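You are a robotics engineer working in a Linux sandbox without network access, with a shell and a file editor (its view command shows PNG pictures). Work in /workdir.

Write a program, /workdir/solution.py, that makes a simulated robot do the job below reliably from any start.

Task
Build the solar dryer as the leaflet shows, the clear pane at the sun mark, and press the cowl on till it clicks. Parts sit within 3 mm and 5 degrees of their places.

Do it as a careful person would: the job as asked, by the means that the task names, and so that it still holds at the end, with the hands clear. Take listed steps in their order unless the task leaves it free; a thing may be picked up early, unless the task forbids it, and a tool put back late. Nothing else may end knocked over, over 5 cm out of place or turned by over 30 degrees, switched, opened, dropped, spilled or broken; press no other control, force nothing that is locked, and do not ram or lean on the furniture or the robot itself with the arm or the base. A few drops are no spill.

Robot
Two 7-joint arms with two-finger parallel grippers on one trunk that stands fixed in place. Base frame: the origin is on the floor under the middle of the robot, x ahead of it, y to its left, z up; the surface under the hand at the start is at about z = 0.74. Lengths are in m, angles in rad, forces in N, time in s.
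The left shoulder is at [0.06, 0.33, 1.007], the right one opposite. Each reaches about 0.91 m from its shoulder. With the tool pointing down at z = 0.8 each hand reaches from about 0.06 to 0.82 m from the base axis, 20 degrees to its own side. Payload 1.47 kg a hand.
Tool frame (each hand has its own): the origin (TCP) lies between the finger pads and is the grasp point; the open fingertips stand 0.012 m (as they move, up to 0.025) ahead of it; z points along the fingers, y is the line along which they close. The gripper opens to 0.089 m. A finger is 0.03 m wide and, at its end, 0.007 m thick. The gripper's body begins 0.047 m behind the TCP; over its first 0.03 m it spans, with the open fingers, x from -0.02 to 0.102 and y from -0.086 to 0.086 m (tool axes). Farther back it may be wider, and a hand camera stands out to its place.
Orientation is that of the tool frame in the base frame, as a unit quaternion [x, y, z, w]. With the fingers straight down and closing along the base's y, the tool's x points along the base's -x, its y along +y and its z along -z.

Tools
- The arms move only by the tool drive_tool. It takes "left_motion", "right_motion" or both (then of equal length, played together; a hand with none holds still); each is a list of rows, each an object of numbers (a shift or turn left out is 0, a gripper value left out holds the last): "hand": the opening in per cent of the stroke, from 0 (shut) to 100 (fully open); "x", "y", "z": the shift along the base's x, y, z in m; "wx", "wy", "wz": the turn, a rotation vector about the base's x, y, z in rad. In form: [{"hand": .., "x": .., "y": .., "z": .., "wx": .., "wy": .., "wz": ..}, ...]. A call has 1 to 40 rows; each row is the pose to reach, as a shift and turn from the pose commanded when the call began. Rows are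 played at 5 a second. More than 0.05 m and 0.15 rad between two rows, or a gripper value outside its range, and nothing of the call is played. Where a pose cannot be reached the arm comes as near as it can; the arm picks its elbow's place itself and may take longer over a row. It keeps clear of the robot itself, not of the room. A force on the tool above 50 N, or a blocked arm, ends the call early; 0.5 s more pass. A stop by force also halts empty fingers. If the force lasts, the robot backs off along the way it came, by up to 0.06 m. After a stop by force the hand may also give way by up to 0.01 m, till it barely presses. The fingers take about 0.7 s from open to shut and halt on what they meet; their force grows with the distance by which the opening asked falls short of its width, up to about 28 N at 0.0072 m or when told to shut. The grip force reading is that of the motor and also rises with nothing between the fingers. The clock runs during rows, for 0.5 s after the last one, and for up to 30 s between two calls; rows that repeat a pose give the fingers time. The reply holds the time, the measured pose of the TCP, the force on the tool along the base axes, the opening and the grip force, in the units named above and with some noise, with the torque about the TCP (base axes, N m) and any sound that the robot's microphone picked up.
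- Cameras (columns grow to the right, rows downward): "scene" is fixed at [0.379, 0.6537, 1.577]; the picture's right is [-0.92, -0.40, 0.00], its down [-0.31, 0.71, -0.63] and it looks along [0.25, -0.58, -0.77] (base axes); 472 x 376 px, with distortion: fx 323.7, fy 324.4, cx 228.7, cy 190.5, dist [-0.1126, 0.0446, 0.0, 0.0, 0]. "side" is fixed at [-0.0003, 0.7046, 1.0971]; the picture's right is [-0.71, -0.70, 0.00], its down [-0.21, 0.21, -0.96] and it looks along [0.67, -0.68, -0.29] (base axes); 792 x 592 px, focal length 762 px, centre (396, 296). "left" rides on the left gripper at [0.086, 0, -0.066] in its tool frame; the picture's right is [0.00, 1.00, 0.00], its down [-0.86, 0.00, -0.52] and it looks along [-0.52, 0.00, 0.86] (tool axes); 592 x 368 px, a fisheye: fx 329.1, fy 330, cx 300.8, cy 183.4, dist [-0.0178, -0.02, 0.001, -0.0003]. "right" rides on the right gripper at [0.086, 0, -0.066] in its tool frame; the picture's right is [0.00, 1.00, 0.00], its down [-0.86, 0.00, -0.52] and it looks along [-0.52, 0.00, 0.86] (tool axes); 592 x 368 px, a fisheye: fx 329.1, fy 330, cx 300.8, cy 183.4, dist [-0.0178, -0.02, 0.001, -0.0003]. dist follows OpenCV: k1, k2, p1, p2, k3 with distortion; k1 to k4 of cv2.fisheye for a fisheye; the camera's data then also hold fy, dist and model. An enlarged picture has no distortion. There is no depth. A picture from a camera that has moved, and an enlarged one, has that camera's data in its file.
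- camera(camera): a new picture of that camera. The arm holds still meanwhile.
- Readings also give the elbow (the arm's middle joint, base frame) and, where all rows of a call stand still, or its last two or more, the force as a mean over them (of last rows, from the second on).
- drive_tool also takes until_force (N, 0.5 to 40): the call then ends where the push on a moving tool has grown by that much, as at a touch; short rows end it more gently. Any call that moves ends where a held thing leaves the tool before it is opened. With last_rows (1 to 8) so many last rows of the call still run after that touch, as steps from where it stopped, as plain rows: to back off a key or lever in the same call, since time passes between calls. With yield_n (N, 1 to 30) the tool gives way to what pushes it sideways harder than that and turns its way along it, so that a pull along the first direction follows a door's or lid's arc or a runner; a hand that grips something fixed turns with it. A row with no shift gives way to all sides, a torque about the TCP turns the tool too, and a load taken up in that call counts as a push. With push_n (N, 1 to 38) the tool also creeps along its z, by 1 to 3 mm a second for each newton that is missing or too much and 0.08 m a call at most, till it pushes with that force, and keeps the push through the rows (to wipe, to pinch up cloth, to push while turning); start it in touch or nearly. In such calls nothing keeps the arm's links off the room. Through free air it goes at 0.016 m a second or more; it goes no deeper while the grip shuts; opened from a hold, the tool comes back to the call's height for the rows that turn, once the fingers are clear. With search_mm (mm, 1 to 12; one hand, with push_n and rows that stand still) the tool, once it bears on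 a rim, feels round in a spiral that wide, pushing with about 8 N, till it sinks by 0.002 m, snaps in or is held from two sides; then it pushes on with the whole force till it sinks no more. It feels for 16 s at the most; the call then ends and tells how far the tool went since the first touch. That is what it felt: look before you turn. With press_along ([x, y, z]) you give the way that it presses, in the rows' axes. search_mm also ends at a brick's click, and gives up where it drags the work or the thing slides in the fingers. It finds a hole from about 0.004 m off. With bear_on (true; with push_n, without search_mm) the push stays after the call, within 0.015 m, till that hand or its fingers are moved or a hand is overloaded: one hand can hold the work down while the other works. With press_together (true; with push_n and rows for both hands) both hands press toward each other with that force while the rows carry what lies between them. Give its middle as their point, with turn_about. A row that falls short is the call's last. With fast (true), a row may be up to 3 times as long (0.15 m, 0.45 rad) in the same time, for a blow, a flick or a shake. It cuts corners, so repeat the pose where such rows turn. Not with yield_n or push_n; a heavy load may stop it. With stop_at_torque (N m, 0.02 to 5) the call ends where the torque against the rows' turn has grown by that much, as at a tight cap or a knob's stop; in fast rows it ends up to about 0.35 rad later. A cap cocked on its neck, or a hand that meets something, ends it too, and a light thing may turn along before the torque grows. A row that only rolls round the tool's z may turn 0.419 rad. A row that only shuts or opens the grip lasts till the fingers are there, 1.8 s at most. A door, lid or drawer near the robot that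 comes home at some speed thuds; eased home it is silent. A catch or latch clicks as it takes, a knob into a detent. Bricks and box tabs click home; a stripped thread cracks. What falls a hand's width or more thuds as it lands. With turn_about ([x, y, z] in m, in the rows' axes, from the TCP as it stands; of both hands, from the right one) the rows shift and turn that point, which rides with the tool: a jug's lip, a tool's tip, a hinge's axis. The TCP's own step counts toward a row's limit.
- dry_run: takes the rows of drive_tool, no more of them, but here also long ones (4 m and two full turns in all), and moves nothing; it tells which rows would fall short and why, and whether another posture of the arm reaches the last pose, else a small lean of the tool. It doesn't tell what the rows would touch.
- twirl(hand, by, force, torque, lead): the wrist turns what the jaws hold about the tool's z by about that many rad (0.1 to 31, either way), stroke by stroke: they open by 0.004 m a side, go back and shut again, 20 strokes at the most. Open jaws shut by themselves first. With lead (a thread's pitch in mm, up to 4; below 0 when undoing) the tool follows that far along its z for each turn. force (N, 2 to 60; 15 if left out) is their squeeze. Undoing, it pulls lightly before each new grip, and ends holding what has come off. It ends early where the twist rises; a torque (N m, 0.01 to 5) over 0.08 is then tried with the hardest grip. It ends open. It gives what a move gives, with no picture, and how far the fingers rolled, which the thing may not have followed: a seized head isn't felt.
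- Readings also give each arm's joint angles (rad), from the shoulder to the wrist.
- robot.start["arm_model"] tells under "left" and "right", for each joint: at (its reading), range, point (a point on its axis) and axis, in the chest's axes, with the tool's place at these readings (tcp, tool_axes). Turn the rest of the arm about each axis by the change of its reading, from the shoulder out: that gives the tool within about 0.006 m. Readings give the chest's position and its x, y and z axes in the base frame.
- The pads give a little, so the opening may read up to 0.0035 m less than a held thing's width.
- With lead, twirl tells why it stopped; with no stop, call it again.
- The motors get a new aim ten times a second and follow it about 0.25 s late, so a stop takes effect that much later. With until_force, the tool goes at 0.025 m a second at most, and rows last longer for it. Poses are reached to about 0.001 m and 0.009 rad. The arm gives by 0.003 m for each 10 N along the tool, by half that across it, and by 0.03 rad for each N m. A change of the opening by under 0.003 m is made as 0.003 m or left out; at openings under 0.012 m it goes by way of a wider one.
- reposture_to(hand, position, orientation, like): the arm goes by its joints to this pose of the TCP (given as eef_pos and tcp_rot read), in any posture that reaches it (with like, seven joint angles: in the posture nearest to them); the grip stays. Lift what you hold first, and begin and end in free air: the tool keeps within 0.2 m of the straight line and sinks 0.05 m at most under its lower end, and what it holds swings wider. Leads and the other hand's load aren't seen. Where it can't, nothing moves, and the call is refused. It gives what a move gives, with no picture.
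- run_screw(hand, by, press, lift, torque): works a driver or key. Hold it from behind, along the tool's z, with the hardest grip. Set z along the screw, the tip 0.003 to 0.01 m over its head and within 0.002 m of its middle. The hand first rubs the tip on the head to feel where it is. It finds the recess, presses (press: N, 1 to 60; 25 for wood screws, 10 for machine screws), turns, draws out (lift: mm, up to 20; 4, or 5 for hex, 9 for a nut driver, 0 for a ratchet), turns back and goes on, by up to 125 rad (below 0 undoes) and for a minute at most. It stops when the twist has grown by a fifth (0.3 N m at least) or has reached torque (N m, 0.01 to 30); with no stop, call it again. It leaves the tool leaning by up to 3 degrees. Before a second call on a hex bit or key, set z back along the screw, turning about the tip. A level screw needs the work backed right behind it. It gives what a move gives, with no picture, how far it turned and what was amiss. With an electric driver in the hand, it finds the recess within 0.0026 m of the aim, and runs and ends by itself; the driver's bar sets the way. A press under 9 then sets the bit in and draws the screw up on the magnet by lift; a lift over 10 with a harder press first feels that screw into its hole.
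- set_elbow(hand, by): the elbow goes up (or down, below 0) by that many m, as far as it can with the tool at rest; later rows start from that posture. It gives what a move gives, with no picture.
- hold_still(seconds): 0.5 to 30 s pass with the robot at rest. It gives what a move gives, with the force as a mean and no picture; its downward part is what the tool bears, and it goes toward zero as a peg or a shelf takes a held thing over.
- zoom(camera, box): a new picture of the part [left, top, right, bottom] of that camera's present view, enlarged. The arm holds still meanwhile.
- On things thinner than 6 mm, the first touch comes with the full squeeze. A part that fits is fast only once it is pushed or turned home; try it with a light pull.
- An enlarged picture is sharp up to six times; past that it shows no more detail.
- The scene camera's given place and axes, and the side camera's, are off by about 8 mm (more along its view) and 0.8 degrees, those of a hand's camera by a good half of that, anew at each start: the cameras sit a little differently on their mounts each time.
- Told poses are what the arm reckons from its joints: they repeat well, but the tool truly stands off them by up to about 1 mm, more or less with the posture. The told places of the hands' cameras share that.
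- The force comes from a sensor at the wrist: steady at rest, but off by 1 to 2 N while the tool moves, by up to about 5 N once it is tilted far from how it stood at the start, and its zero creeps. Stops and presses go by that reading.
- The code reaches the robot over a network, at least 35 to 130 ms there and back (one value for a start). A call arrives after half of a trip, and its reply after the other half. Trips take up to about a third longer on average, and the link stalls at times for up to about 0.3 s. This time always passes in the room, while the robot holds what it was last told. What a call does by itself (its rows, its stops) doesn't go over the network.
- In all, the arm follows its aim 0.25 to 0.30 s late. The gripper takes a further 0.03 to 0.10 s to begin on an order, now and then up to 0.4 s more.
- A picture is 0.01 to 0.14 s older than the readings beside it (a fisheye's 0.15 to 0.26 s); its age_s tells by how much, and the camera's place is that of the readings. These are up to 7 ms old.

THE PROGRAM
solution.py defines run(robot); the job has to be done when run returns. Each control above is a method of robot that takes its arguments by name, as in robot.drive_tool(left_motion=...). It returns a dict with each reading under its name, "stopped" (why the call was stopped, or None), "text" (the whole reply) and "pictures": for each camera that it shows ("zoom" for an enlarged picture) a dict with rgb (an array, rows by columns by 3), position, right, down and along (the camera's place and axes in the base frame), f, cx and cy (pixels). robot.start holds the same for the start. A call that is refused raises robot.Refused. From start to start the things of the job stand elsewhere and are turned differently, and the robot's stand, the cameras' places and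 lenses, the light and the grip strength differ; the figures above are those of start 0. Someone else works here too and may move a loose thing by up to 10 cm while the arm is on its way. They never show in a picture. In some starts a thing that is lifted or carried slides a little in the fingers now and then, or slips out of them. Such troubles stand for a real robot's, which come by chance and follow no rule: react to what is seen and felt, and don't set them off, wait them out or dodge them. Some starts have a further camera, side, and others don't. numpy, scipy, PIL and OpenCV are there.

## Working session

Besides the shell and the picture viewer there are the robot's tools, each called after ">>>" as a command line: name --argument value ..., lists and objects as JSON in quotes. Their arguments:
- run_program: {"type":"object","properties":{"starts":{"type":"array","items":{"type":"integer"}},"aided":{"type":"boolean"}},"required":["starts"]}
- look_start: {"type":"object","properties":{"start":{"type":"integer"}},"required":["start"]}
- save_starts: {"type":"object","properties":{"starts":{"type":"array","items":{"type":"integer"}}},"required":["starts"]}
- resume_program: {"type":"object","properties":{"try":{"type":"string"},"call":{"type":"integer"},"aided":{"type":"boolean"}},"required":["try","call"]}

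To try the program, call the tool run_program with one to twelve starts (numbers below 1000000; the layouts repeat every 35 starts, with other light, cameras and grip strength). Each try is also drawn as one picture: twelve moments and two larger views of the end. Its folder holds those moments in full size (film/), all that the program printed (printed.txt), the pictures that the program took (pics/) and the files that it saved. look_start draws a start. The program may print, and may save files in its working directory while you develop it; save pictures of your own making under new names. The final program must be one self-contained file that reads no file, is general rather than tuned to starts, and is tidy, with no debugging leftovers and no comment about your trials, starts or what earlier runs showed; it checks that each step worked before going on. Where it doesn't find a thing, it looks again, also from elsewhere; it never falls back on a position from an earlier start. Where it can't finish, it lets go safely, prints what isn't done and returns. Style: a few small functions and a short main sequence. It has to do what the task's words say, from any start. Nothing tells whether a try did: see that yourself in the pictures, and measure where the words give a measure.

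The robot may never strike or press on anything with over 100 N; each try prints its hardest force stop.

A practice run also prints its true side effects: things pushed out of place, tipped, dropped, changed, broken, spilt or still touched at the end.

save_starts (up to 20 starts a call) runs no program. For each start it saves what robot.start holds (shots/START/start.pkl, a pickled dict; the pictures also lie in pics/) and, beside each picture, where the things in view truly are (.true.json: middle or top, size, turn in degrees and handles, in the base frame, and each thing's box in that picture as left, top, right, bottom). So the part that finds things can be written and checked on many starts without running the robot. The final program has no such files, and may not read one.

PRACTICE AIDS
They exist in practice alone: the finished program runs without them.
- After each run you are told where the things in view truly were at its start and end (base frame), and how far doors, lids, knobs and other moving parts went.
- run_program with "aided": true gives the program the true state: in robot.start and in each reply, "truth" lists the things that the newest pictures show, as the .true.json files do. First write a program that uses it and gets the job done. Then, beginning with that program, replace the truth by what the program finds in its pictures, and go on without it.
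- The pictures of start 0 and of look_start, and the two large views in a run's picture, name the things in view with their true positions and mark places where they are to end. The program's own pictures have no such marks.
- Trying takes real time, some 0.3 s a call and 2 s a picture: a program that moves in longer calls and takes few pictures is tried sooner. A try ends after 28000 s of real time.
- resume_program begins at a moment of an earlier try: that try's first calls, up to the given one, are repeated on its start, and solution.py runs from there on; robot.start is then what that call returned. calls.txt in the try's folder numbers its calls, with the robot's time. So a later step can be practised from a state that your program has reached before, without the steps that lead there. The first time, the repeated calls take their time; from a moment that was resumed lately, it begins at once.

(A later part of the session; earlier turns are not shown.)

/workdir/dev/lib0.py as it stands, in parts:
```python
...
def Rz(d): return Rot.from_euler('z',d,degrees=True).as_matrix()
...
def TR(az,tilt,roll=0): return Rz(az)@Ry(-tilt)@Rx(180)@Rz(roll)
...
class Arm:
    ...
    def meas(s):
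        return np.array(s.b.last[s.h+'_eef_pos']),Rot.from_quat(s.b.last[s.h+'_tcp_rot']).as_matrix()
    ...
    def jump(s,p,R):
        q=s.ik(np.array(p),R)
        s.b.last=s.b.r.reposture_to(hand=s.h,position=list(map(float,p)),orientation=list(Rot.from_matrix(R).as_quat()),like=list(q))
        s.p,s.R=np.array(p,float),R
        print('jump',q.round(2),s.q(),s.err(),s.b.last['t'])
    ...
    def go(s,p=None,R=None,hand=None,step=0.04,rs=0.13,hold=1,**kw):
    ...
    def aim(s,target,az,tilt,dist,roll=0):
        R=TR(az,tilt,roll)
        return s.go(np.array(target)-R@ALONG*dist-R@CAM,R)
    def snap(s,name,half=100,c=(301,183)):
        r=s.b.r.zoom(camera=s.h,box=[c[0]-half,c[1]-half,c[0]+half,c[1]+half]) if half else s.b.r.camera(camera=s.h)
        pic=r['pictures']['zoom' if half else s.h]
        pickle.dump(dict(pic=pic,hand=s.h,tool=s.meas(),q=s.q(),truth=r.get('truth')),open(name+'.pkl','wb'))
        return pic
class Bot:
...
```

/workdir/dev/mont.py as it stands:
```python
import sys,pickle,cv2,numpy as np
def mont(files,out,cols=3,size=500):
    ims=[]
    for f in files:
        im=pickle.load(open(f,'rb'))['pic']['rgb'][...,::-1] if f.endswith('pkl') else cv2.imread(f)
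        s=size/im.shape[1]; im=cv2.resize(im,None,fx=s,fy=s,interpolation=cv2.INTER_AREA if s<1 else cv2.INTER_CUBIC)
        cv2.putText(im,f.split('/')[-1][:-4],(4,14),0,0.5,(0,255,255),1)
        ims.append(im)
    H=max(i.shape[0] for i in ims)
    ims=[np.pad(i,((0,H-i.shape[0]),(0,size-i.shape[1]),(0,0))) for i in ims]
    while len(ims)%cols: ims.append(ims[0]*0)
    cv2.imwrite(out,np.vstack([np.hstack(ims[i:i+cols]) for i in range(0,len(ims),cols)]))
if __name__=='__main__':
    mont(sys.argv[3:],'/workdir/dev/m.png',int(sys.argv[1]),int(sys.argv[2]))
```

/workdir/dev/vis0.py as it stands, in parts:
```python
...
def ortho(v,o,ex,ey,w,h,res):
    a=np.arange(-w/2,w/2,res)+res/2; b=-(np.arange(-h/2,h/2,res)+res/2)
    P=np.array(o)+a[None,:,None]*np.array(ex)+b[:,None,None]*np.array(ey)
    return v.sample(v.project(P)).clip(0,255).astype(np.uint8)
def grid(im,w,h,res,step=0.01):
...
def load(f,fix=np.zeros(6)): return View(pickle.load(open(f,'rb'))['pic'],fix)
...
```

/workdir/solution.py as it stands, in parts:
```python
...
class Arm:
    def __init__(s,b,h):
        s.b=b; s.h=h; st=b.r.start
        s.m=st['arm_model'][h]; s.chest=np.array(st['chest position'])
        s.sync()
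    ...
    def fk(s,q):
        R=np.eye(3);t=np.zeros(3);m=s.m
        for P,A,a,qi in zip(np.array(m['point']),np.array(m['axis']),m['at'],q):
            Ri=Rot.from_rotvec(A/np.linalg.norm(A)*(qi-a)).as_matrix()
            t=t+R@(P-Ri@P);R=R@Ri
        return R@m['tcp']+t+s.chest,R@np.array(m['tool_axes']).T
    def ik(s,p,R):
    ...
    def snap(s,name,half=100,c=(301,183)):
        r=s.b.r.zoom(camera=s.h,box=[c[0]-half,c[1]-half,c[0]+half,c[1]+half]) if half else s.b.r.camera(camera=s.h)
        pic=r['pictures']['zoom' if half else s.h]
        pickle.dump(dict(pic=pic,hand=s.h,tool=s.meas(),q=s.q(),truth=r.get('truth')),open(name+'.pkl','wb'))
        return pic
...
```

View /workdir/dev/m.png

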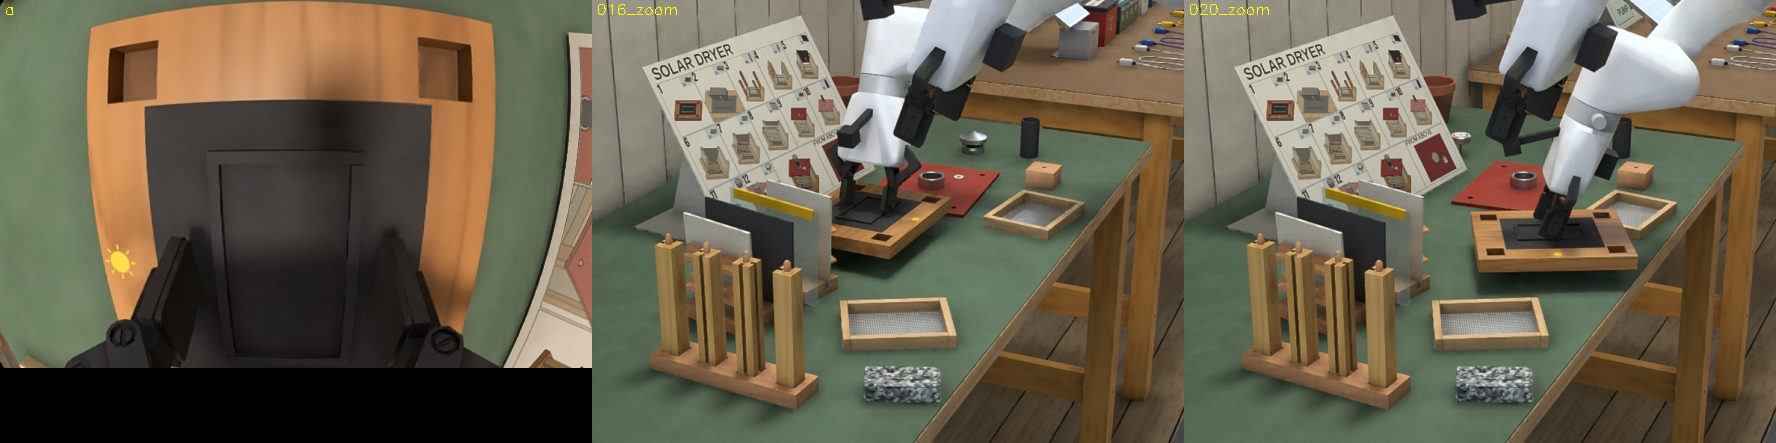

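```bash
cd /workdir
cat dev/lib0.py > solution.py; cat >> solution.py <<'EOF'
def run(robot):
    b=Bot(robot); L,R=b.L,b.R
    R.jump([0.42,-0.45,1.1],TR(0,20))
    L.jump([0.45,0.25,1.1],TR(0,20))
    B=[0.557,-0.001,0.76]
    L.go([0.5,0.25,1.05],TR(0,0))
    R.go([0.45,-0.2,1.1],TR(90,60))
    R.aim([0.5,0.25,1.12],90,120,0.4)
    def sn(n):
        R.snap(n,110); pickle.dump(L.meas(),open(n+'_L.pk','wb'))
    sn('g0')
    L.go(hand=12,hold=4); sn('g1')
    L.go(R=TR(90,0)); sn('g2')
    L.go(hand=45,hold=4); sn('g3')
    L.go(hand=100,hold=4); sn('g4')
    R.go([0.45,-0.3,1.1],TR(0,30))
    # wall: pick and show
    a=-7; P=np.array([0.711,0.165,0.813])+Rz(a)@[0,0.005,0.068]
    L.go([0.6,0.2,1.05],TR(a,25),hand=35)
    L.go(P+[0,0,0.06]); L.go(P+[0,0,0.005],until_force=4,step=.01); L.go(hand=0,hold=4)
    L.go(L.p+[0,0,0.16],step=.02)
    L.go([0.5,0.2,1.1],TR(0,25))
    L.snap('own',0)
    R.go([0.45,-0.2,1.1],TR(90,60))
    R.aim([0.5,0.2,1.03],90,120,0.3); sn('w0')
    L.go(R=TR(-90,25)); sn('w1')
    L.go([0.5,0.2,1.1],TR(0,25))
    R.go([0.45,-0.15,1.1],TR(0,60))
    for i,y in enumerate([-0.03,-0.1]):
        R.aim([0.95,y,0.83],0,85,0.25); R.snap(f'leaf{i}',0); 
        for j,c in enumerate([(301,183),(301,100),(200,100),(200,183)]): R.snap(f'leaf{i}{j}',60,c)
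EOF
```

```text
(no output)
```

>>> run_program --starts '[4]' --aided true

```text
start 4: the program ran to its end; ended at 65 s after 41 calls; force stops 0; side effects: dryer side1 is still touched; picture: runs/007_start4/film.png
truly, at the start (base frame, m): dryer base middle [0.557, -0.001, 0.753], turned -85.0 degrees; heat stone middle [0.52, 0.364, 0.751], turned -85.0 degrees; grooved post middle [0.607, 0.43, 0.829], turned -78.0 degrees; grooved post middle [0.66, 0.441, 0.829], turned 102.0 degrees; grooved post middle [0.714, 0.453, 0.829], turned 12.0 degrees; grooved post middle [0.768, 0.465, 0.829], turned -78.0 degrees; runner wall middle [0.73, 0.335, 0.813], turned 173.0 degrees; runner wall middle [0.711, 0.165, 0.813], turned -7.0 degrees; black panel middle [0.723, 0.273, 0.814], turned -7.0 degrees; clear pane middle [0.718, 0.225, 0.814], turned -7.0 degrees; drying sieve middle [0.461, 0.213, 0.749], turned 90.0 degrees; drying sieve middle [0.493, -0.218, 0.749], turned -93.0 degrees; dryer roof middle [0.675, -0.247, 0.753], turned -89.0 degrees; chimney pipe middle [0.834, -0.426, 0.775], turned 96.0 degrees; stem thermometer middle [0.654, -0.416, 0.761], turned 68.0 degrees; chimney cowl middle [0.741, -0.506, 0.76], turned -67.0 degrees
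truly, at the end (base frame, m): dryer base middle [0.557, -0.001, 0.753], turned -85.0 degrees; heat stone middle [0.52, 0.364, 0.751], turned -85.0 degrees; grooved post middle [0.607, 0.43, 0.829], turned -78.0 degrees; grooved post middle [0.66, 0.441, 0.829], turned 102.0 degrees; grooved post middle [0.714, 0.453, 0.829], turned 12.0 degrees; grooved post middle [0.768, 0.465, 0.829], turned -78.0 degrees; runner wall middle [0.729, 0.329, 0.813], turned 173.0 degrees; runner wall middle [0.5, 0.19, 1.027], turned 0.0 degrees; black panel middle [0.722, 0.266, 0.814], turned -7.0 degrees; clear pane middle [0.716, 0.218, 0.814], turned -7.0 degrees; drying sieve middle [0.461, 0.213, 0.749], turned 90.0 degrees; drying sieve middle [0.493, -0.218, 0.749], turned -93.0 degrees; dryer roof middle [0.675, -0.247, 0.753], turned -89.0 degrees; chimney pipe middle [0.834, -0.426, 0.775], turned 96.0 degrees; stem thermometer middle [0.654, -0.416, 0.761], turned 68.0 degrees; chimney cowl middle [0.741, -0.506, 0.76], turned -67.0 degrees
jump [-0.39 -0.6  -0.    2.31  0.15  1.11 -0.44] [-3.910e-01 -5.990e-01 -2.000e-03  2.307e+00  1.430e-01  1.112e+00
 -4.360e-01] (array([ 0.1,  0. , -0.1]), array([-2., -1., -0.])) 3.1
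jump [ 0.25 -0.54  0.    2.27 -0.09  1.07  0.28] [ 0.209 -0.543  0.03   2.274 -0.077  1.072  0.264] (array([-0.2, -0.5, -0.7]), array([-1., -1.,  4.])) 7.2
left go [0.5  0.25 1.05] [-0.2  0.   0. ] [ 4. -2.  0.] None [0.1, 0.2, -0.2] 0.0887 8.7
right go [ 0.45 -0.2   1.1 ] [0.  0.3 0.6] [-2. -2. -3.] None [0.1, -0.4, -0.3] 0.0887 12.1
right go [ 0.5    -0.0498  1.0864] [-0.2 -0.1  0.1] [2. 1. 1.] None [0.0, -0.2, 0.0] 0.0887 14.7
left go [0.5  0.25 1.05] [-0.3 -0.1  0. ] [ 4. -4.  0.] None [0.2, 0.1, -0.1] 0.0109 16.9
left go [0.5  0.25 1.05] [ 0.2 -0.3  0.1] [ 1. -4. -1.] None [0.1, 0.2, 0.1] 0.0109 20.4
left go [0.5  0.25 1.05] [ 0.2 -0.2  0.1] [ 1. -4. -3.] None [0.1, 0.3, 0.0] 0.0394 22.3
left go [0.5  0.25 1.05] [ 0.2 -0.3  0.1] [ 1. -4. -3.] None [0.1, 0.2, 0.0] 0.0887 24.3
right go [ 0.45 -0.3   1.1 ] [-0.2  0.1  0. ] [ 4. -0.  1.] None [0.1, 0.2, -0.1] 0.0887 28.6
left go [0.6  0.2  1.05] [0.1 0.3 0.2] [0. 0. 1.] None [0.4, 0.4, -0.2] 0.0309 32.2
left go [0.7116 0.17   0.941 ] [ 0.2 -0.5 -0.9] [-0.  0.  3.] None [0.7, 0.3, 0.0] 0.0309 33.8
left go [0.7116 0.17   0.886 ] [-0.   0.1  0. ] [-0.  0.  3.] None [0.4, 0.2, 0.1] 0.0309 36.8
left go [0.7116 0.17   0.886 ] [0.3 0.8 0.4] [ 9. -3.  5.] None [0.4, 2.7, 0.5] 0.0044 38.8
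left go [0.7116 0.17   1.046 ] [-0.2 -0.3 -0.1] [-0.  0.  3.] None [0.3, 0.3, -1.1] 0.0041 41.2
left go [0.5 0.2 1.1] [-0.6  0.4 -0.4] [-2.  1. -0.] None [0.2, 0.3, -0.7] 0.0041 43.4
right go [ 0.45 -0.2   1.1 ] [ 0.   0.1 -0.1] [-0.  2. -1.] None [-0.2, -0.2, -0.1] 0.0887 46.9
right go [5.000e-01 2.000e-04 9.944e-01] [ 0.2 -0.  -0.3] [ 2. -2.  3.] None [-0.4, -0.2, 0.1] 0.0887 49.5
left go [0.5 0.2 1.1] [ 0.5 -0.1 -0.1] [-1. -1.  0.] None [0.2, -0.1, -0.5] 0.0041 52.9
left go [0.5 0.2 1.1] [ 0.5 -0.1 -0.6] [ 2.  3. -2.] None [0.4, -0.1, -1.0] 0.0041 56.4
right go [ 0.45 -0.15  1.1 ] [-0.3  0.2 -0.1] [1. 4. 3.] None [-0.3, -0.4, -0.2] 0.0887 60.2
right go [ 0.8063 -0.03    0.886 ] [ 0.1  0.8 -0.5] [-3. -1.  0.] None [0.0, 0.3, 0.3] 0.0887 63.4
right go [ 0.8063 -0.1     0.886 ] [-0.2  0.2  0.1] [-1. -1.  1.] None [-0.2, 0.0, 0.0] 0.0887 65.0
```

```bash
cd /workdir/dev; cat > meas2.py <<'EOF'
from vis0 import *
D='/workdir/runs/007_start4/'
FR=np.load('fix_rbase.npy')[:6]
def G(v,o,ex,ey,w,h,step=.01): 
    res=w/580; im=grid(ortho(v,o,ex,ey,w,h,res),w,h,res,step); return cv2.resize(im,(580,580))
out=[]
for n in ['g1','g2','g4']:
    v=load(D+n+'.pkl',FR); p,R=pickle.load(open(D+n+'_L.pk','rb'))
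    out.append(G(v,p+[0,0,.08],[1,0,0],[0,0,1],.24,.24,.02))
v=load(D+'w0.pkl',FR); p,R=pickle.load(open(D+'w0_L.pk','rb'))
out.append(G(v,p+[0,-.002,-.073],[1,0,0],[0,0,1],.16,.16))
v=load(D+'w1.pkl',FR); p,R=pickle.load(open(D+'w1_L.pk','rb'))
out.append(G(v,p+[0,-.052,-.073],[1,0,0],[0,0,1],.16,.16))
out.append(cv2.resize(load(D+'own.pkl').rgb[:,112:480,::-1],(580,580)))
cv2.imwrite('m.png',np.vstack([np.hstack(out[:3]),np.hstack(out[3:])]))
EOF
python3 meas2.py; cp m.png m2.png; cd ../runs/007_start4;  python3 ../../dev/mont.py 4 400 leaf0?.pkl leaf1?.pkl
```

```text
(no output)
```

View /workdir/dev/m2.png

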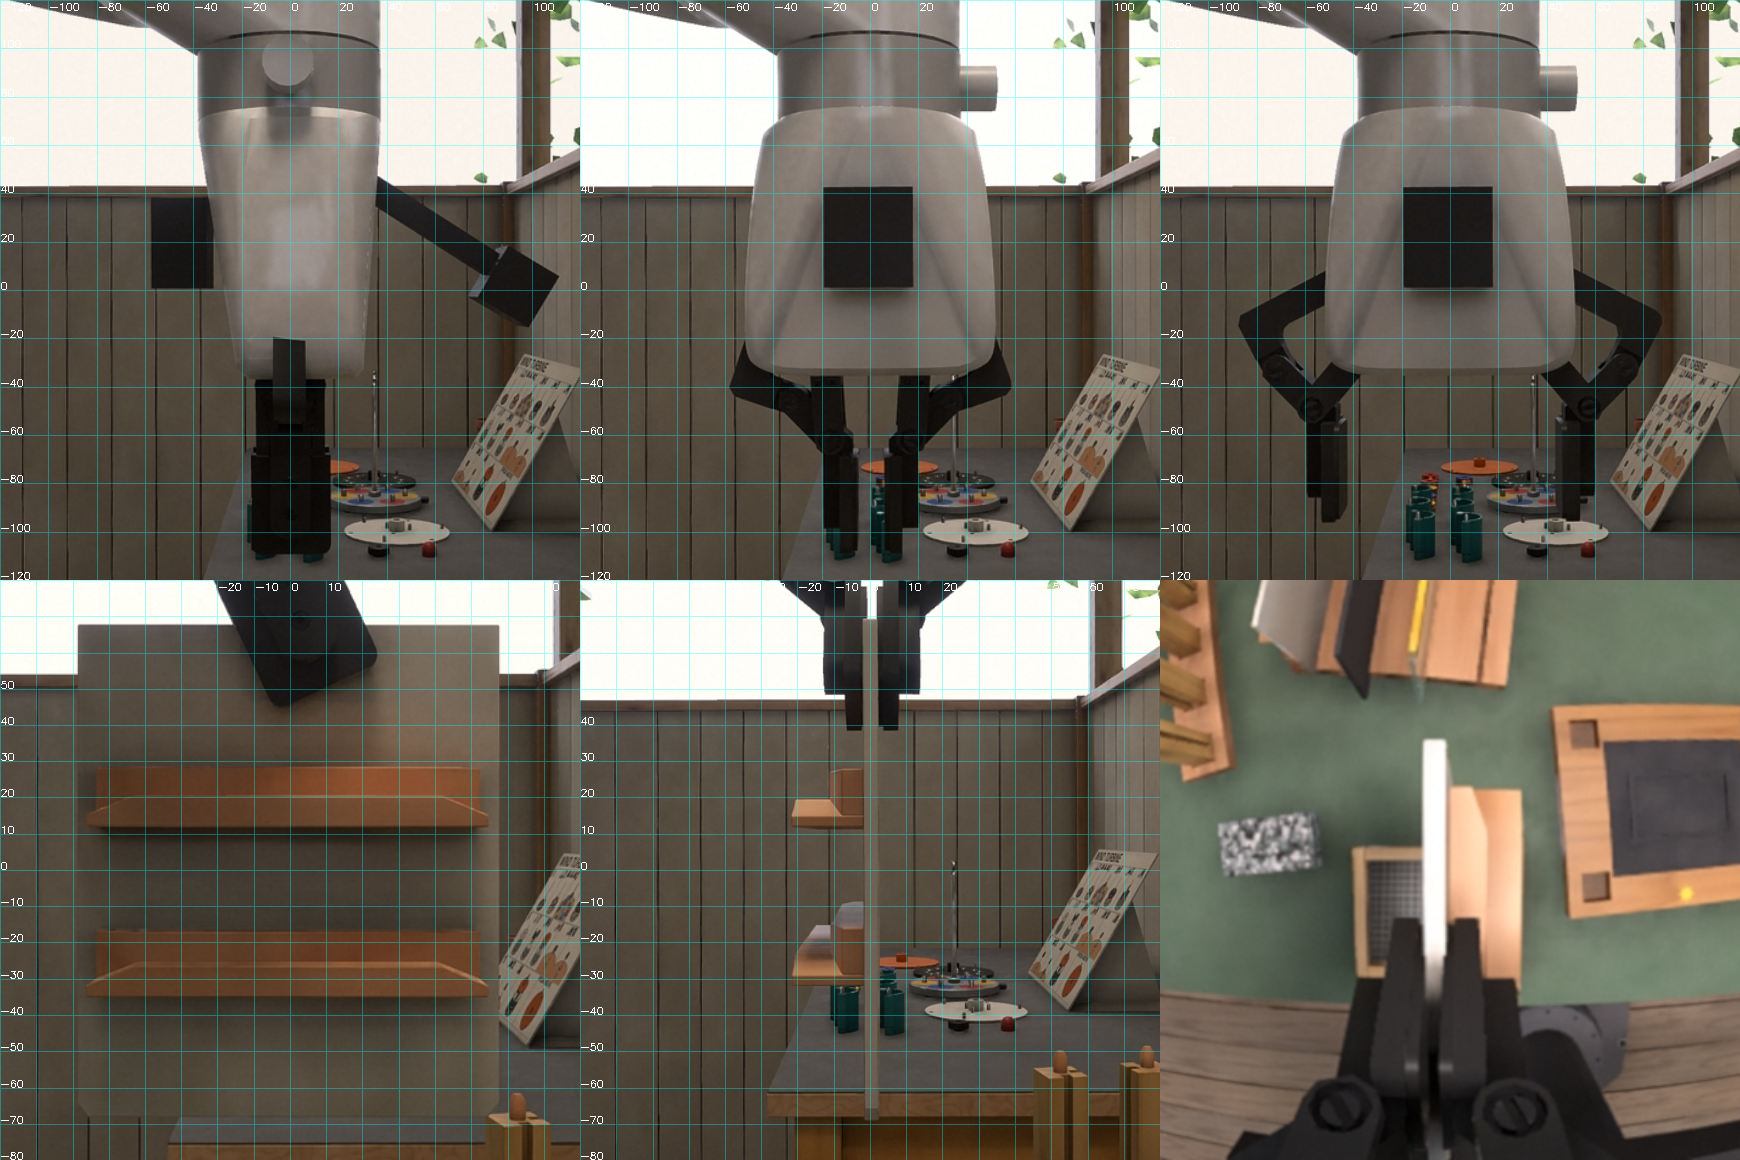

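View /workdir/dev/m.png

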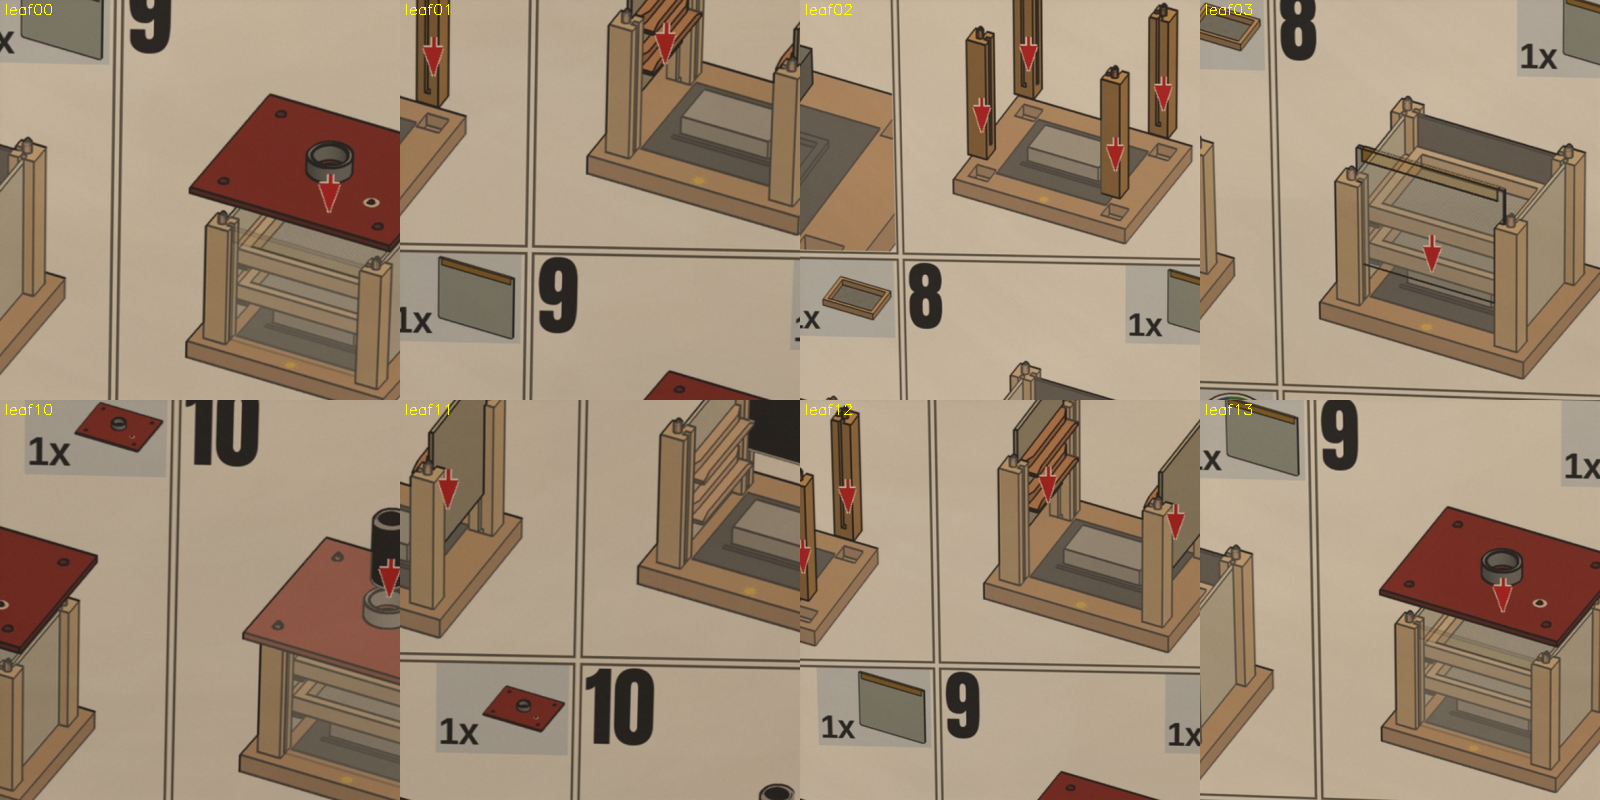

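```bash
cd /workdir
cd dev; python3 -c "
from vis0 import *
v=load('/workdir/runs/007_start4/leaf03.pkl'); im=cv2.resize(v.rgb[130:570,160:592,::-1],None,fx=3,fy=3,interpolation=cv2.INTER_CUBIC)
cv2.imwrite('m.png',im)"
```

```text
(no output)
```

View /workdir/dev/m.png

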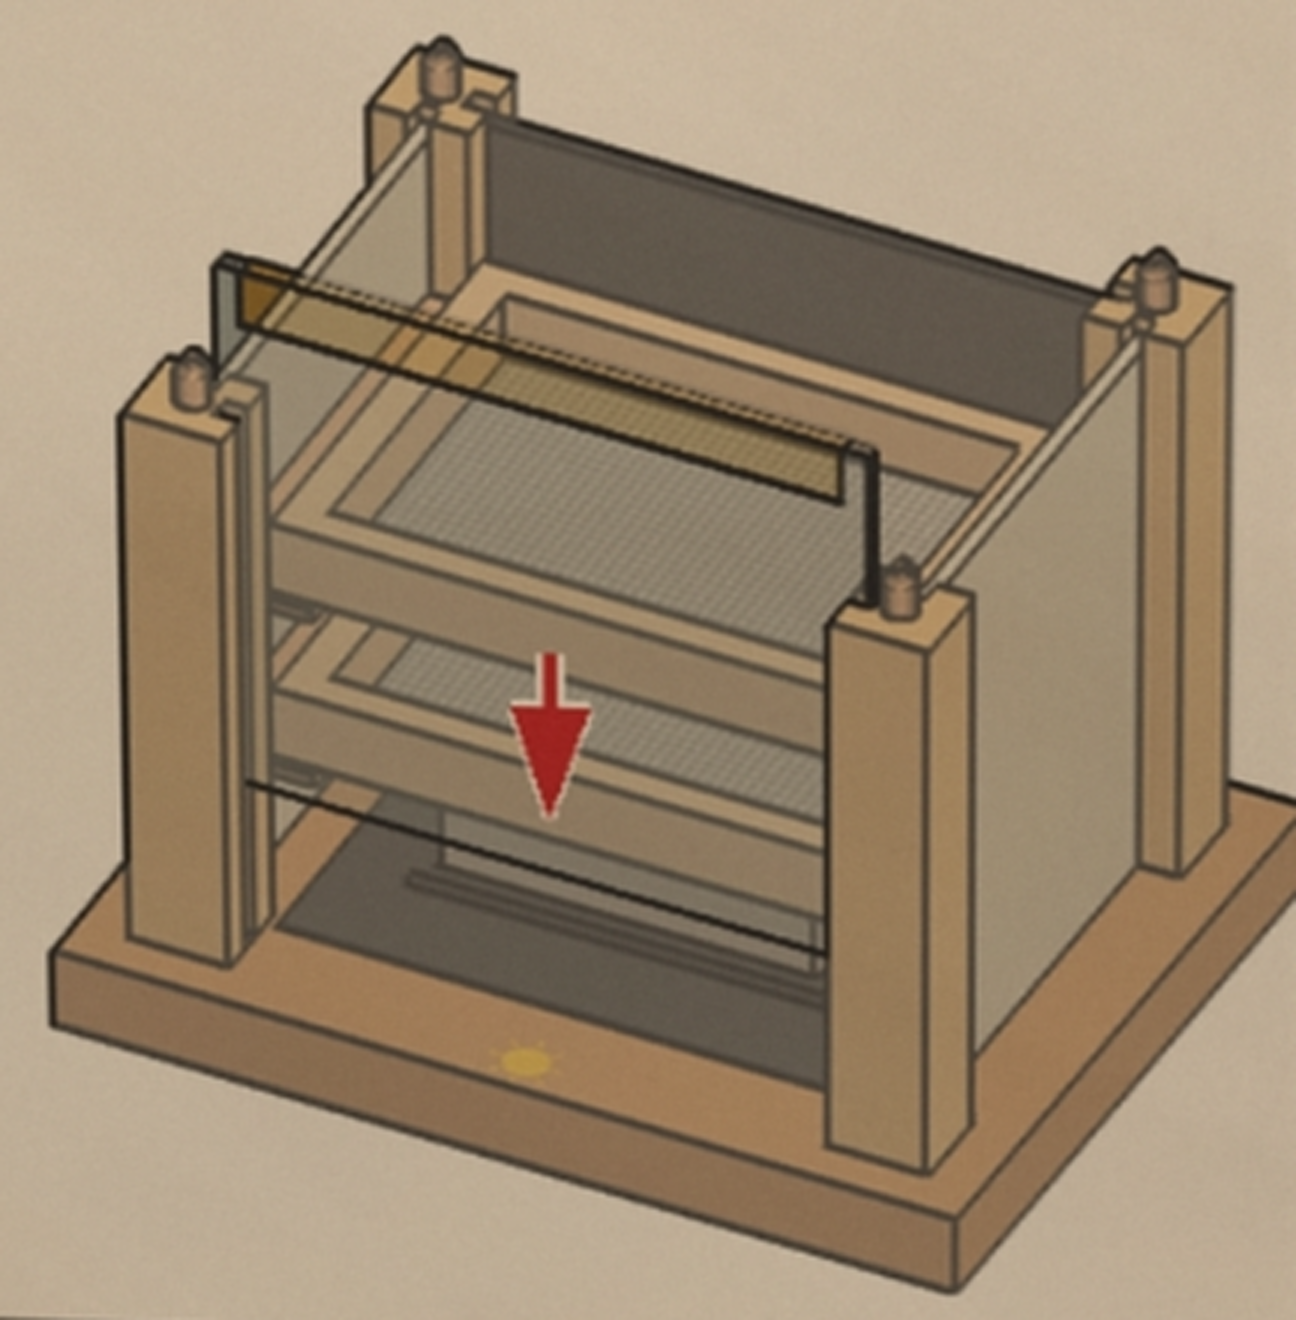

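```bash
cd /workdir/dev; cat > leaf.py <<'EOF'
import numpy as np
from scipy.optimize import least_squares
C=[((-110,-90,20),(54,955)),((-110,-90,0),(54,1024)),((110,-90,20),(956,1216)),((110,-90,0),(956,1292)),
((-97,-77,20),(128,938)),((-73,-77,20),(231,967)),((73,-77,20),(828,1143)),((97,-77,20),(928,1173)),((97,-53,20),(974,1125)),((97,53,20),(1182,877)),((97,77,20),(1227,827)),
((-97,-77,160),(122,414)),((-73,-77,160),(223,443)),((73,-77,160),(829,623)),((97,-77,160),(927,651)),((97,-53,160),(973,595)),((97,53,160),(1183,343)),((97,77,160),(1230,288)),((-97,53,160),(369,105)),((-73,53,160),(468,133)),((-73,77,160),(514,76)),((-70,-58,20.5),(276,928))]
X=np.array([c[0] for c in C],float);U=np.array([c[1] for c in C],float)
def pr(p,X):
    P=np.r_[p,1].reshape(3,4); h=np.c_[X,np.ones(len(X))]@P.T; return h[:,:2]/h[:,2:]
A=np.linalg.lstsq(np.c_[X,np.ones(len(X))],U,rcond=None)[0].T
r=least_squares(lambda p:(pr(p,X)-U).ravel(),np.r_[A.ravel(),0,0,0]); print(np.abs(r.fun).mean())
for name,x,uv in [('up inner front',-61.7,(331,512)),('up inner back',-61.7,(504,297)),('up outer back',-71.7,(484,263)),('low inner front',-61.7,(331,677)),('up inner back R',61.7,(1018,446))]:
    print(name,least_squares(lambda y:(pr(r.x,np.array([[x,*y]]))[0]-uv),[0,100]).x.round(1))
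EOF
python3 leaf.py
```

```text
1.118758434192298
up inner front [-44.9 125.6]
up inner back [ 46.5 125.4]
up outer back [ 58.  123.9]
low inner front [-45.8  82.4]
up inner back R [ 44.7 127.5]
```

```bash
cd /workdir
mkdir -p src; cat > src/1_core.py <<'EOF'
"""Builds the solar dryer in the order of its leaflet, guided by the two hand cameras and by touch."""
import itertools

import cv2
import numpy as np
from scipy.optimize import least_squares
from scipy.spatial.transform import Rotation

TABLE = 0.74
MM = 0.001
STROKE = 0.089
UP = np.array([0.0, 0.0, 1.0])


class Trouble(Exception):
    """A step did not work."""


# ---------------------------------------------------------------- poses (4 x 4 matrices)

def pose(p=(0, 0, 0), w=(0, 0, 0)):
    T = np.eye(4)
    T[:3, :3] = cv2.Rodrigues(np.array(w, float))[0]
    T[:3, 3] = p
    return T


def flat(x=0.0, y=0.0, z=0.0, yaw=0.0):
    return pose((x, y, z), (0, 0, np.radians(yaw)))


def tool(p, heading, tilt):
    """Fingers down, tilted toward the heading (degrees), with the camera on the upper side."""
    return flat(*p, heading) @ pose(w=(0, -np.radians(tilt), 0)) @ np.diag([1.0, -1, -1, 1])


def shifted(T, d):
    return pose(d) @ T


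def inv(T):
    return np.linalg.inv(T)


def apply(T, points):
    return np.asarray(points, float) @ T[:3, :3].T + T[:3, 3]


def turn_between(A, B):
    return Rotation.from_matrix(B[:3, :3] @ A[:3, :3].T).as_rotvec()


def between(A, B, part):
    T = pose(w=turn_between(A, B) * part) @ A
    T[:3, 3] = A[:3, 3] + (B[:3, 3] - A[:3, 3]) * part
    return T


def yaw_of(T):
    return np.degrees(np.arctan2(T[1, 0], T[0, 0]))


def lean_of(T):
    return np.degrees(np.arccos(np.clip(T[2, 2], -1, 1)))


def distance(A, B):
    return np.linalg.norm(A[:3, 3] - B[:3, 3])


def wrapped(angle, period=360):
    return (angle + period / 2) % period - period / 2


# ---------------------------------------------------------------- pictures

class View:
    """A hand camera's picture, with the lens and the place that it was taken from."""

    def __init__(self, picture, arm):
        self.lens, self.arm = picture, arm
        self.image = np.asarray(picture["rgb"], np.float32)
        self.told = pose(picture["position"])
        axes = np.array([picture["right"], picture["down"], picture["along"]]).T
        self.told[:3, :3] = Rotation.from_matrix(axes).as_matrix()

    @property
    def eye(self):
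        return self.told @ self.arm.eye_error

    @property
    def tcp(self):
        return self.told @ inv(self.arm.mount)

    def project(self, points, eye=None):
        eye, lens = self.eye if eye is None else eye, self.lens
        c = (points - eye[:3, 3]) @ eye[:3, :3]
        xy = c[..., :2] / np.maximum(c[..., 2:], 1e-3)
        if lens.get("model") == "fisheye":
            r = np.linalg.norm(xy, axis=-1, keepdims=True) + 1e-9
            a = np.minimum(np.arctan(r), 1.3)
            xy = xy / r * a * np.polyval([*lens["dist"][3::-1], 1], a * a)
        return xy * [lens["f"], lens.get("fy", lens["f"])] + [lens["cx"] - 0.5, lens["cy"] - 0.5]

    def inside(self, uv, border=3):
        return ((uv > border) & (uv < np.array(self.image.shape[1::-1]) - 1 - border)).all(-1)

    def sample(self, uv, image=None):
        uv = uv.astype(np.float32)
        return cv2.remap(self.image if image is None else image, uv[..., 0], uv[..., 1], cv2.INTER_LINEAR,
                         borderMode=cv2.BORDER_REPLICATE)


# ---------------------------------------------------------------- arms

class Arm:
    """One arm: its kinematics, its moves and its camera."""

    def __init__(self, robot, side):
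        start = robot.start
        self.robot, self.side, self.reply = robot, side, start
        self.sign = 1 if side == "left" else -1
        model = start["arm_model"][side]
        chest = pose(start["chest position"])
        self.points = apply(chest, model["point"])
        self.axes = np.array(model["axis"]) / np.linalg.norm(model["axis"], axis=1, keepdims=True)
        self.angles, self.limits = np.array(model["at"]), np.array(model["range"])
        self.first = chest @ pose(model["tcp"], Rotation.from_matrix(np.array(model["tool_axes"]).T).as_rotvec())
        self.eye_error = np.eye(4)
        self.lens_view = View(start["pictures"][side], self)
        self.mount = inv(self.first) @ self.lens_view.told
        self.aim = self.tcp

    def reading(self, name):
        return np.array(self.reply[f"{self.side}_{name}"], float)

    @property
    def tcp(self):
        return pose(self.reading("eef_pos"), Rotation.from_quat(self.reading("tcp_rot")).as_rotvec())

    @property
    def width(self):
        return float(self.reading("width"))

    def heading_to(self, p):
        return np.degrees(np.arctan2(p[1] - self.points[0, 1], p[0] - self.points[0, 0]))

    def forward(self, q):
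        """The tool's pose and the Jacobian at these joint angles."""
        T, points, axes = np.eye(4), [], []
        for point, axis, turn in zip(self.points, self.axes, q - self.angles):
            points.append(T[:3, :3] @ point + T[:3, 3])
            axes.append(T[:3, :3] @ axis)
            joint = pose(w=axis * turn)
            joint[:3, 3] = point - joint[:3, :3] @ point
            T = T @ joint
        T = T @ self.first
        return T, np.hstack([np.cross(axes, T[:3, 3] - np.array(points)), axes]).T

    def posture(self, T):
        """Joint angles that reach T with the elbow up and with some play left, or None."""
        wrist = T[:3, 3] - 0.247 * T[:3, 2]
        if not 0.25 < np.linalg.norm(wrist - self.points[0]) < 0.72:
            return None
        heading = self.heading_to(wrist)
        q = np.radians([-self.sign * heading, 10, 0, 95, 0, 65, self.sign * wrapped(yaw_of(T) - heading)])
        free = [0, 1, 3, 4, 5, 6]
        for _ in range(25):
            now, J = self.forward(q)
            error = np.r_[T[:3, 3] - now[:3, 3], turn_between(now, T)]
            if np.abs(error).max() < 1e-3:
                play = np.minimum(q - self.limits[:, 0], self.limits[:, 1] - q).min()
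                return q if play > 0.25 and q[3] > 0.68 and q[5] > 0.25 else None
            step = np.linalg.lstsq(J[:, free], error, rcond=1e-3)[0]
            q[free] += step * min(1, 0.5 / np.abs(step).max())
        return None

    def strain(self, *poses):
        """How awkward the worst of these poses is; infinite if one is out of reach."""
        worst = 0.0
        for T in poses:
            q = self.posture(T)
            if q is None:
                return np.inf
            worst = max(worst, 3 * max(0, 1.15 - q[3]) ** 2 + 3 * max(0, q[3] - 2.5) ** 2
                        + 3 * max(0, 0.65 - q[5]) ** 2 + max(0, abs(q[6]) - 1.8) ** 2)
        return worst

    def move(self, T=None, width=None, step=0.04, force=None, rest=1, **options):
        """Goes straight to T. Returns whether it got there without being stopped."""
        start, T = self.aim, self.aim if T is None else T
        shift, turn = T[:3, 3] - start[:3, 3], turn_between(start, T)
        count = int(max(1, np.ceil(np.linalg.norm(shift) / step), np.ceil(np.linalg.norm(turn) / 0.13)))
        if count + rest > 40:
            return (self.move(between(start, T, 0.5), width, step, force, 0, **options)
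                    and self.move(T, width, step, force, rest, **options))
        rows = [dict(zip(("x", "y", "z", "wx", "wy", "wz"), (np.r_[shift, turn] * min(1, k / count)).tolist()))
                for k in range(1, count + rest + 1)]
        if width is not None:
            rows = [dict(row, hand=float(np.clip(100 * width / STROKE, 0, 100))) for row in rows]
        if force is not None:
            options["until_force"] = force
        self.reply = self.robot.drive_tool(**{f"{self.side}_motion": rows}, **options)
        self.aim = T
        if self.reply["stopped"] and shift.any():
            self.aim = between(start, T, (self.tcp[:3, 3] - start[:3, 3]) @ shift / (shift @ shift))
        astray = distance(self.aim, self.tcp) > 0.008 or np.linalg.norm(turn_between(self.aim, self.tcp)) > 0.05
        if astray:
            self.aim = self.tcp
        return not (self.reply["stopped"] or astray)

    def swing(self, T):
        """Goes to T through free air by the joints, which also brings the elbow back up."""
        q = self.posture(T)
        if q is not None:
            try:
                self.reply = self.robot.reposture_to(hand=self.side, position=T[:3, 3].tolist(), like=q.tolist(),
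                                                     orientation=Rotation.from_matrix(T[:3, :3]).as_quat().tolist())
                self.aim = T if distance(T, self.tcp) < 0.003 else self.tcp
                if self.aim is T:
                    return True
            except self.robot.Refused:
                pass
        return self.move(T)

    def look(self, points=None):
        """A picture of the whole view, or one enlarged on these points."""
        if points is None:
            return View(self.robot.camera(camera=self.side)["pictures"][self.side], self)
        size = np.array(self.lens_view.image.shape[1::-1])
        uv = np.clip(self.lens_view.project(points, self.tcp @ self.mount @ self.eye_error), 0, size)
        middle, half = (uv.max(0) + uv.min(0)) / 2, np.maximum(np.ptp(uv, axis=0) / 2 + 8, 40)
        box = np.r_[np.maximum(middle - half, 0), np.minimum(middle + half, size)].round().astype(int)
        return View(self.robot.zoom(camera=self.side, box=box.tolist())["pictures"]["zoom"], self)
EOF
cat > dev/exp_collect.py <<'EOF'

import pickle
def run(robot):
    arms=[Arm(robot,'left'),Arm(robot,'right')]
    out={'start':robot.start,'survey':[],'cal':[]}
    truth={}
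    for a in arms: a.swing(tool((0.35,0.55*a.sign,1.15),0,30))
    for a in arms:
        for x,y,t in [(0.47,0.56,35),(0.58,0.33,48),(0.47,0.12,35)]:
            a.swing(tool((x,y*a.sign,1.15),0,t))
            r=robot.camera(camera=a.side); out['survey'].append((a.side,r['pictures'][a.side]))
            for t in r['truth']: truth[t['name'],tuple(t['centre'])]=t
        B=[t for t in truth.values() if 'base' in t['name']][0]
        B=flat(*B['centre'][:2],0.76,B['yaw'])
        C=apply(B,[[a_*.125,b_*.105,0] for a_ in(-1,1) for b_ in (-1,1)])
        h=a.heading_to(B[:3,3]); F=flat(*B[:3,3],h)
        for dx,dy,dz,dh,t in [(-.10,0,.24,0,35),(-.12,.10,.27,-10,40),(-.12,-.10,.27,10,40),(-.03,.06,.25,-70,31),(-.03,-.06,.25,70,31),(-.17,0,.2,0,55),(-.02,0,.25,0,15)]:
            for back in np.arange(0,.2,.02):
                T=tool(apply(F,[dx-back,dy,dz]),h+dh,t)
                if a.strain(T)<1: break
            ok=a.swing(T); v=a.look(C); out['cal'].append((a.side,v.lens))
            print(a.side,ok,round(back,2),a.reading('joint angles'),a.reply['t'])
        a.swing(tool((0.35,0.55*a.sign,1.15),0,30))
    out['truth']=list(truth.values())
    pickle.dump(out,open('data.pkl','wb'))
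EOF
cat src/1_core.py dev/exp_collect.py > solution.py
```

```text
(no output)
```

>>> run_program --starts '[5]' --aided true

```text
start 5: the program ran to its end; ended at 65 s after 44 calls; force stops 0; side effects: none; picture: runs/008_start5/film.png
truly, at the start (base frame, m): dryer base middle [0.689, -0.14, 0.753], turned 81.0 degrees; heat stone middle [0.868, 0.334, 0.751], turned -166.0 degrees; grooved post middle [0.51, 0.3, 0.829], turned -66.0 degrees; grooved post middle [0.56, 0.322, 0.829], turned 114.0 degrees; grooved post middle [0.61, 0.345, 0.829], turned 24.0 degrees; grooved post middle [0.66, 0.367, 0.829], turned -66.0 degrees; runner wall middle [0.685, 0.222, 0.813], turned -170.0 degrees; runner wall middle [0.714, 0.053, 0.813], turned 10.0 degrees; black panel middle [0.696, 0.159, 0.814], turned 10.0 degrees; clear pane middle [0.704, 0.112, 0.814], turned 10.0 degrees; drying sieve middle [0.512, 0.085, 0.749], turned -92.0 degrees; drying sieve middle [0.492, -0.307, 0.749], turned -79.0 degrees; dryer roof middle [0.913, -0.383, 0.753], turned 85.0 degrees; chimney pipe middle [0.625, -0.536, 0.775], turned -72.0 degrees; stem thermometer middle [0.51, -0.545, 0.761], turned -159.0 degrees; chimney cowl middle [0.7, -0.335, 0.76], turned 139.0 degrees
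truly, at the end (base frame, m): dryer base middle [0.689, -0.14, 0.753], turned 81.0 degrees; heat stone middle [0.868, 0.334, 0.751], turned -166.0 degrees; grooved post middle [0.51, 0.3, 0.829], turned -66.0 degrees; grooved post middle [0.56, 0.322, 0.829], turned 114.0 degrees; grooved post middle [0.61, 0.345, 0.829], turned 24.0 degrees; grooved post middle [0.66, 0.367, 0.829], turned -66.0 degrees; runner wall middle [0.685, 0.222, 0.813], turned -170.0 degrees; runner wall middle [0.714, 0.053, 0.813], turned 10.0 degrees; black panel middle [0.696, 0.159, 0.814], turned 10.0 degrees; clear pane middle [0.704, 0.112, 0.814], turned 10.0 degrees; drying sieve middle [0.512, 0.085, 0.749], turned -92.0 degrees; drying sieve middle [0.492, -0.307, 0.749], turned -79.0 degrees; dryer roof middle [0.913, -0.383, 0.753], turned 85.0 degrees; chimney pipe middle [0.625, -0.536, 0.775], turned -72.0 degrees; stem thermometer middle [0.51, -0.545, 0.761], turned -159.0 degrees; chimney cowl middle [0.7, -0.335, 0.76], turned 139.0 degrees
left True 0.0 [ 0.625  0.337  0.017  1.766 -0.014  0.429  0.01 ] 13.4
left True 0.0 [ 0.48   0.264 -0.019  1.796  0.52   0.471 -0.742] 15.9
left True 0.0 [ 0.824  0.264  0.     1.798 -0.515  0.468  0.747] 18.5
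left True 0.06 [ 0.353  0.845  0.058  0.787  0.501  1.47  -1.513] 21.9
left True 0.06 [ 0.925  0.848 -0.045  0.78  -0.51   1.473  1.518] 26.2
left True 0.18 [ 1.009 -0.38  -0.492  2.574 -2.601  0.051  2.402] 29.2
left True 0.04 [ 0.62   0.768  0.042  0.887 -0.031  1.227  0.01 ] 32.9
right True 0.0 [ 0.33  -0.068 -0.035  2.283 -0.007  0.318  0.007] 44.5
right True 0.0 [ 0.436 -0.14   0.077  2.269 -0.614  0.424  0.888] 46.4
right True 0.0 [ 0.113 -0.138 -0.04   2.267  0.621  0.426 -0.89 ] 49.3
right True 0.0 [ 0.588  0.492 -0.017  1.346 -0.559  1.307  1.655] 53.0
right True 0.0 [-0.017  0.487  0.044  1.354  0.539  1.295 -1.641] 57.6
right False 0.18 [ 0.175 -0.902  0.33   3.058  1.44   0.19  -1.297] 60.2
right True 0.0 [ 0.243  0.353  0.059  1.541 -0.021  0.988  0.012] 62.8
```

```bash
cd /workdir; sed -i 's/(-.17,0,.2,0,55),//; s/print(a.side,ok,round(back,2).*/pass/' dev/exp_collect.py; cat src/1_core.py dev/exp_collect.py > solution.py
```

```text
(no output)
```

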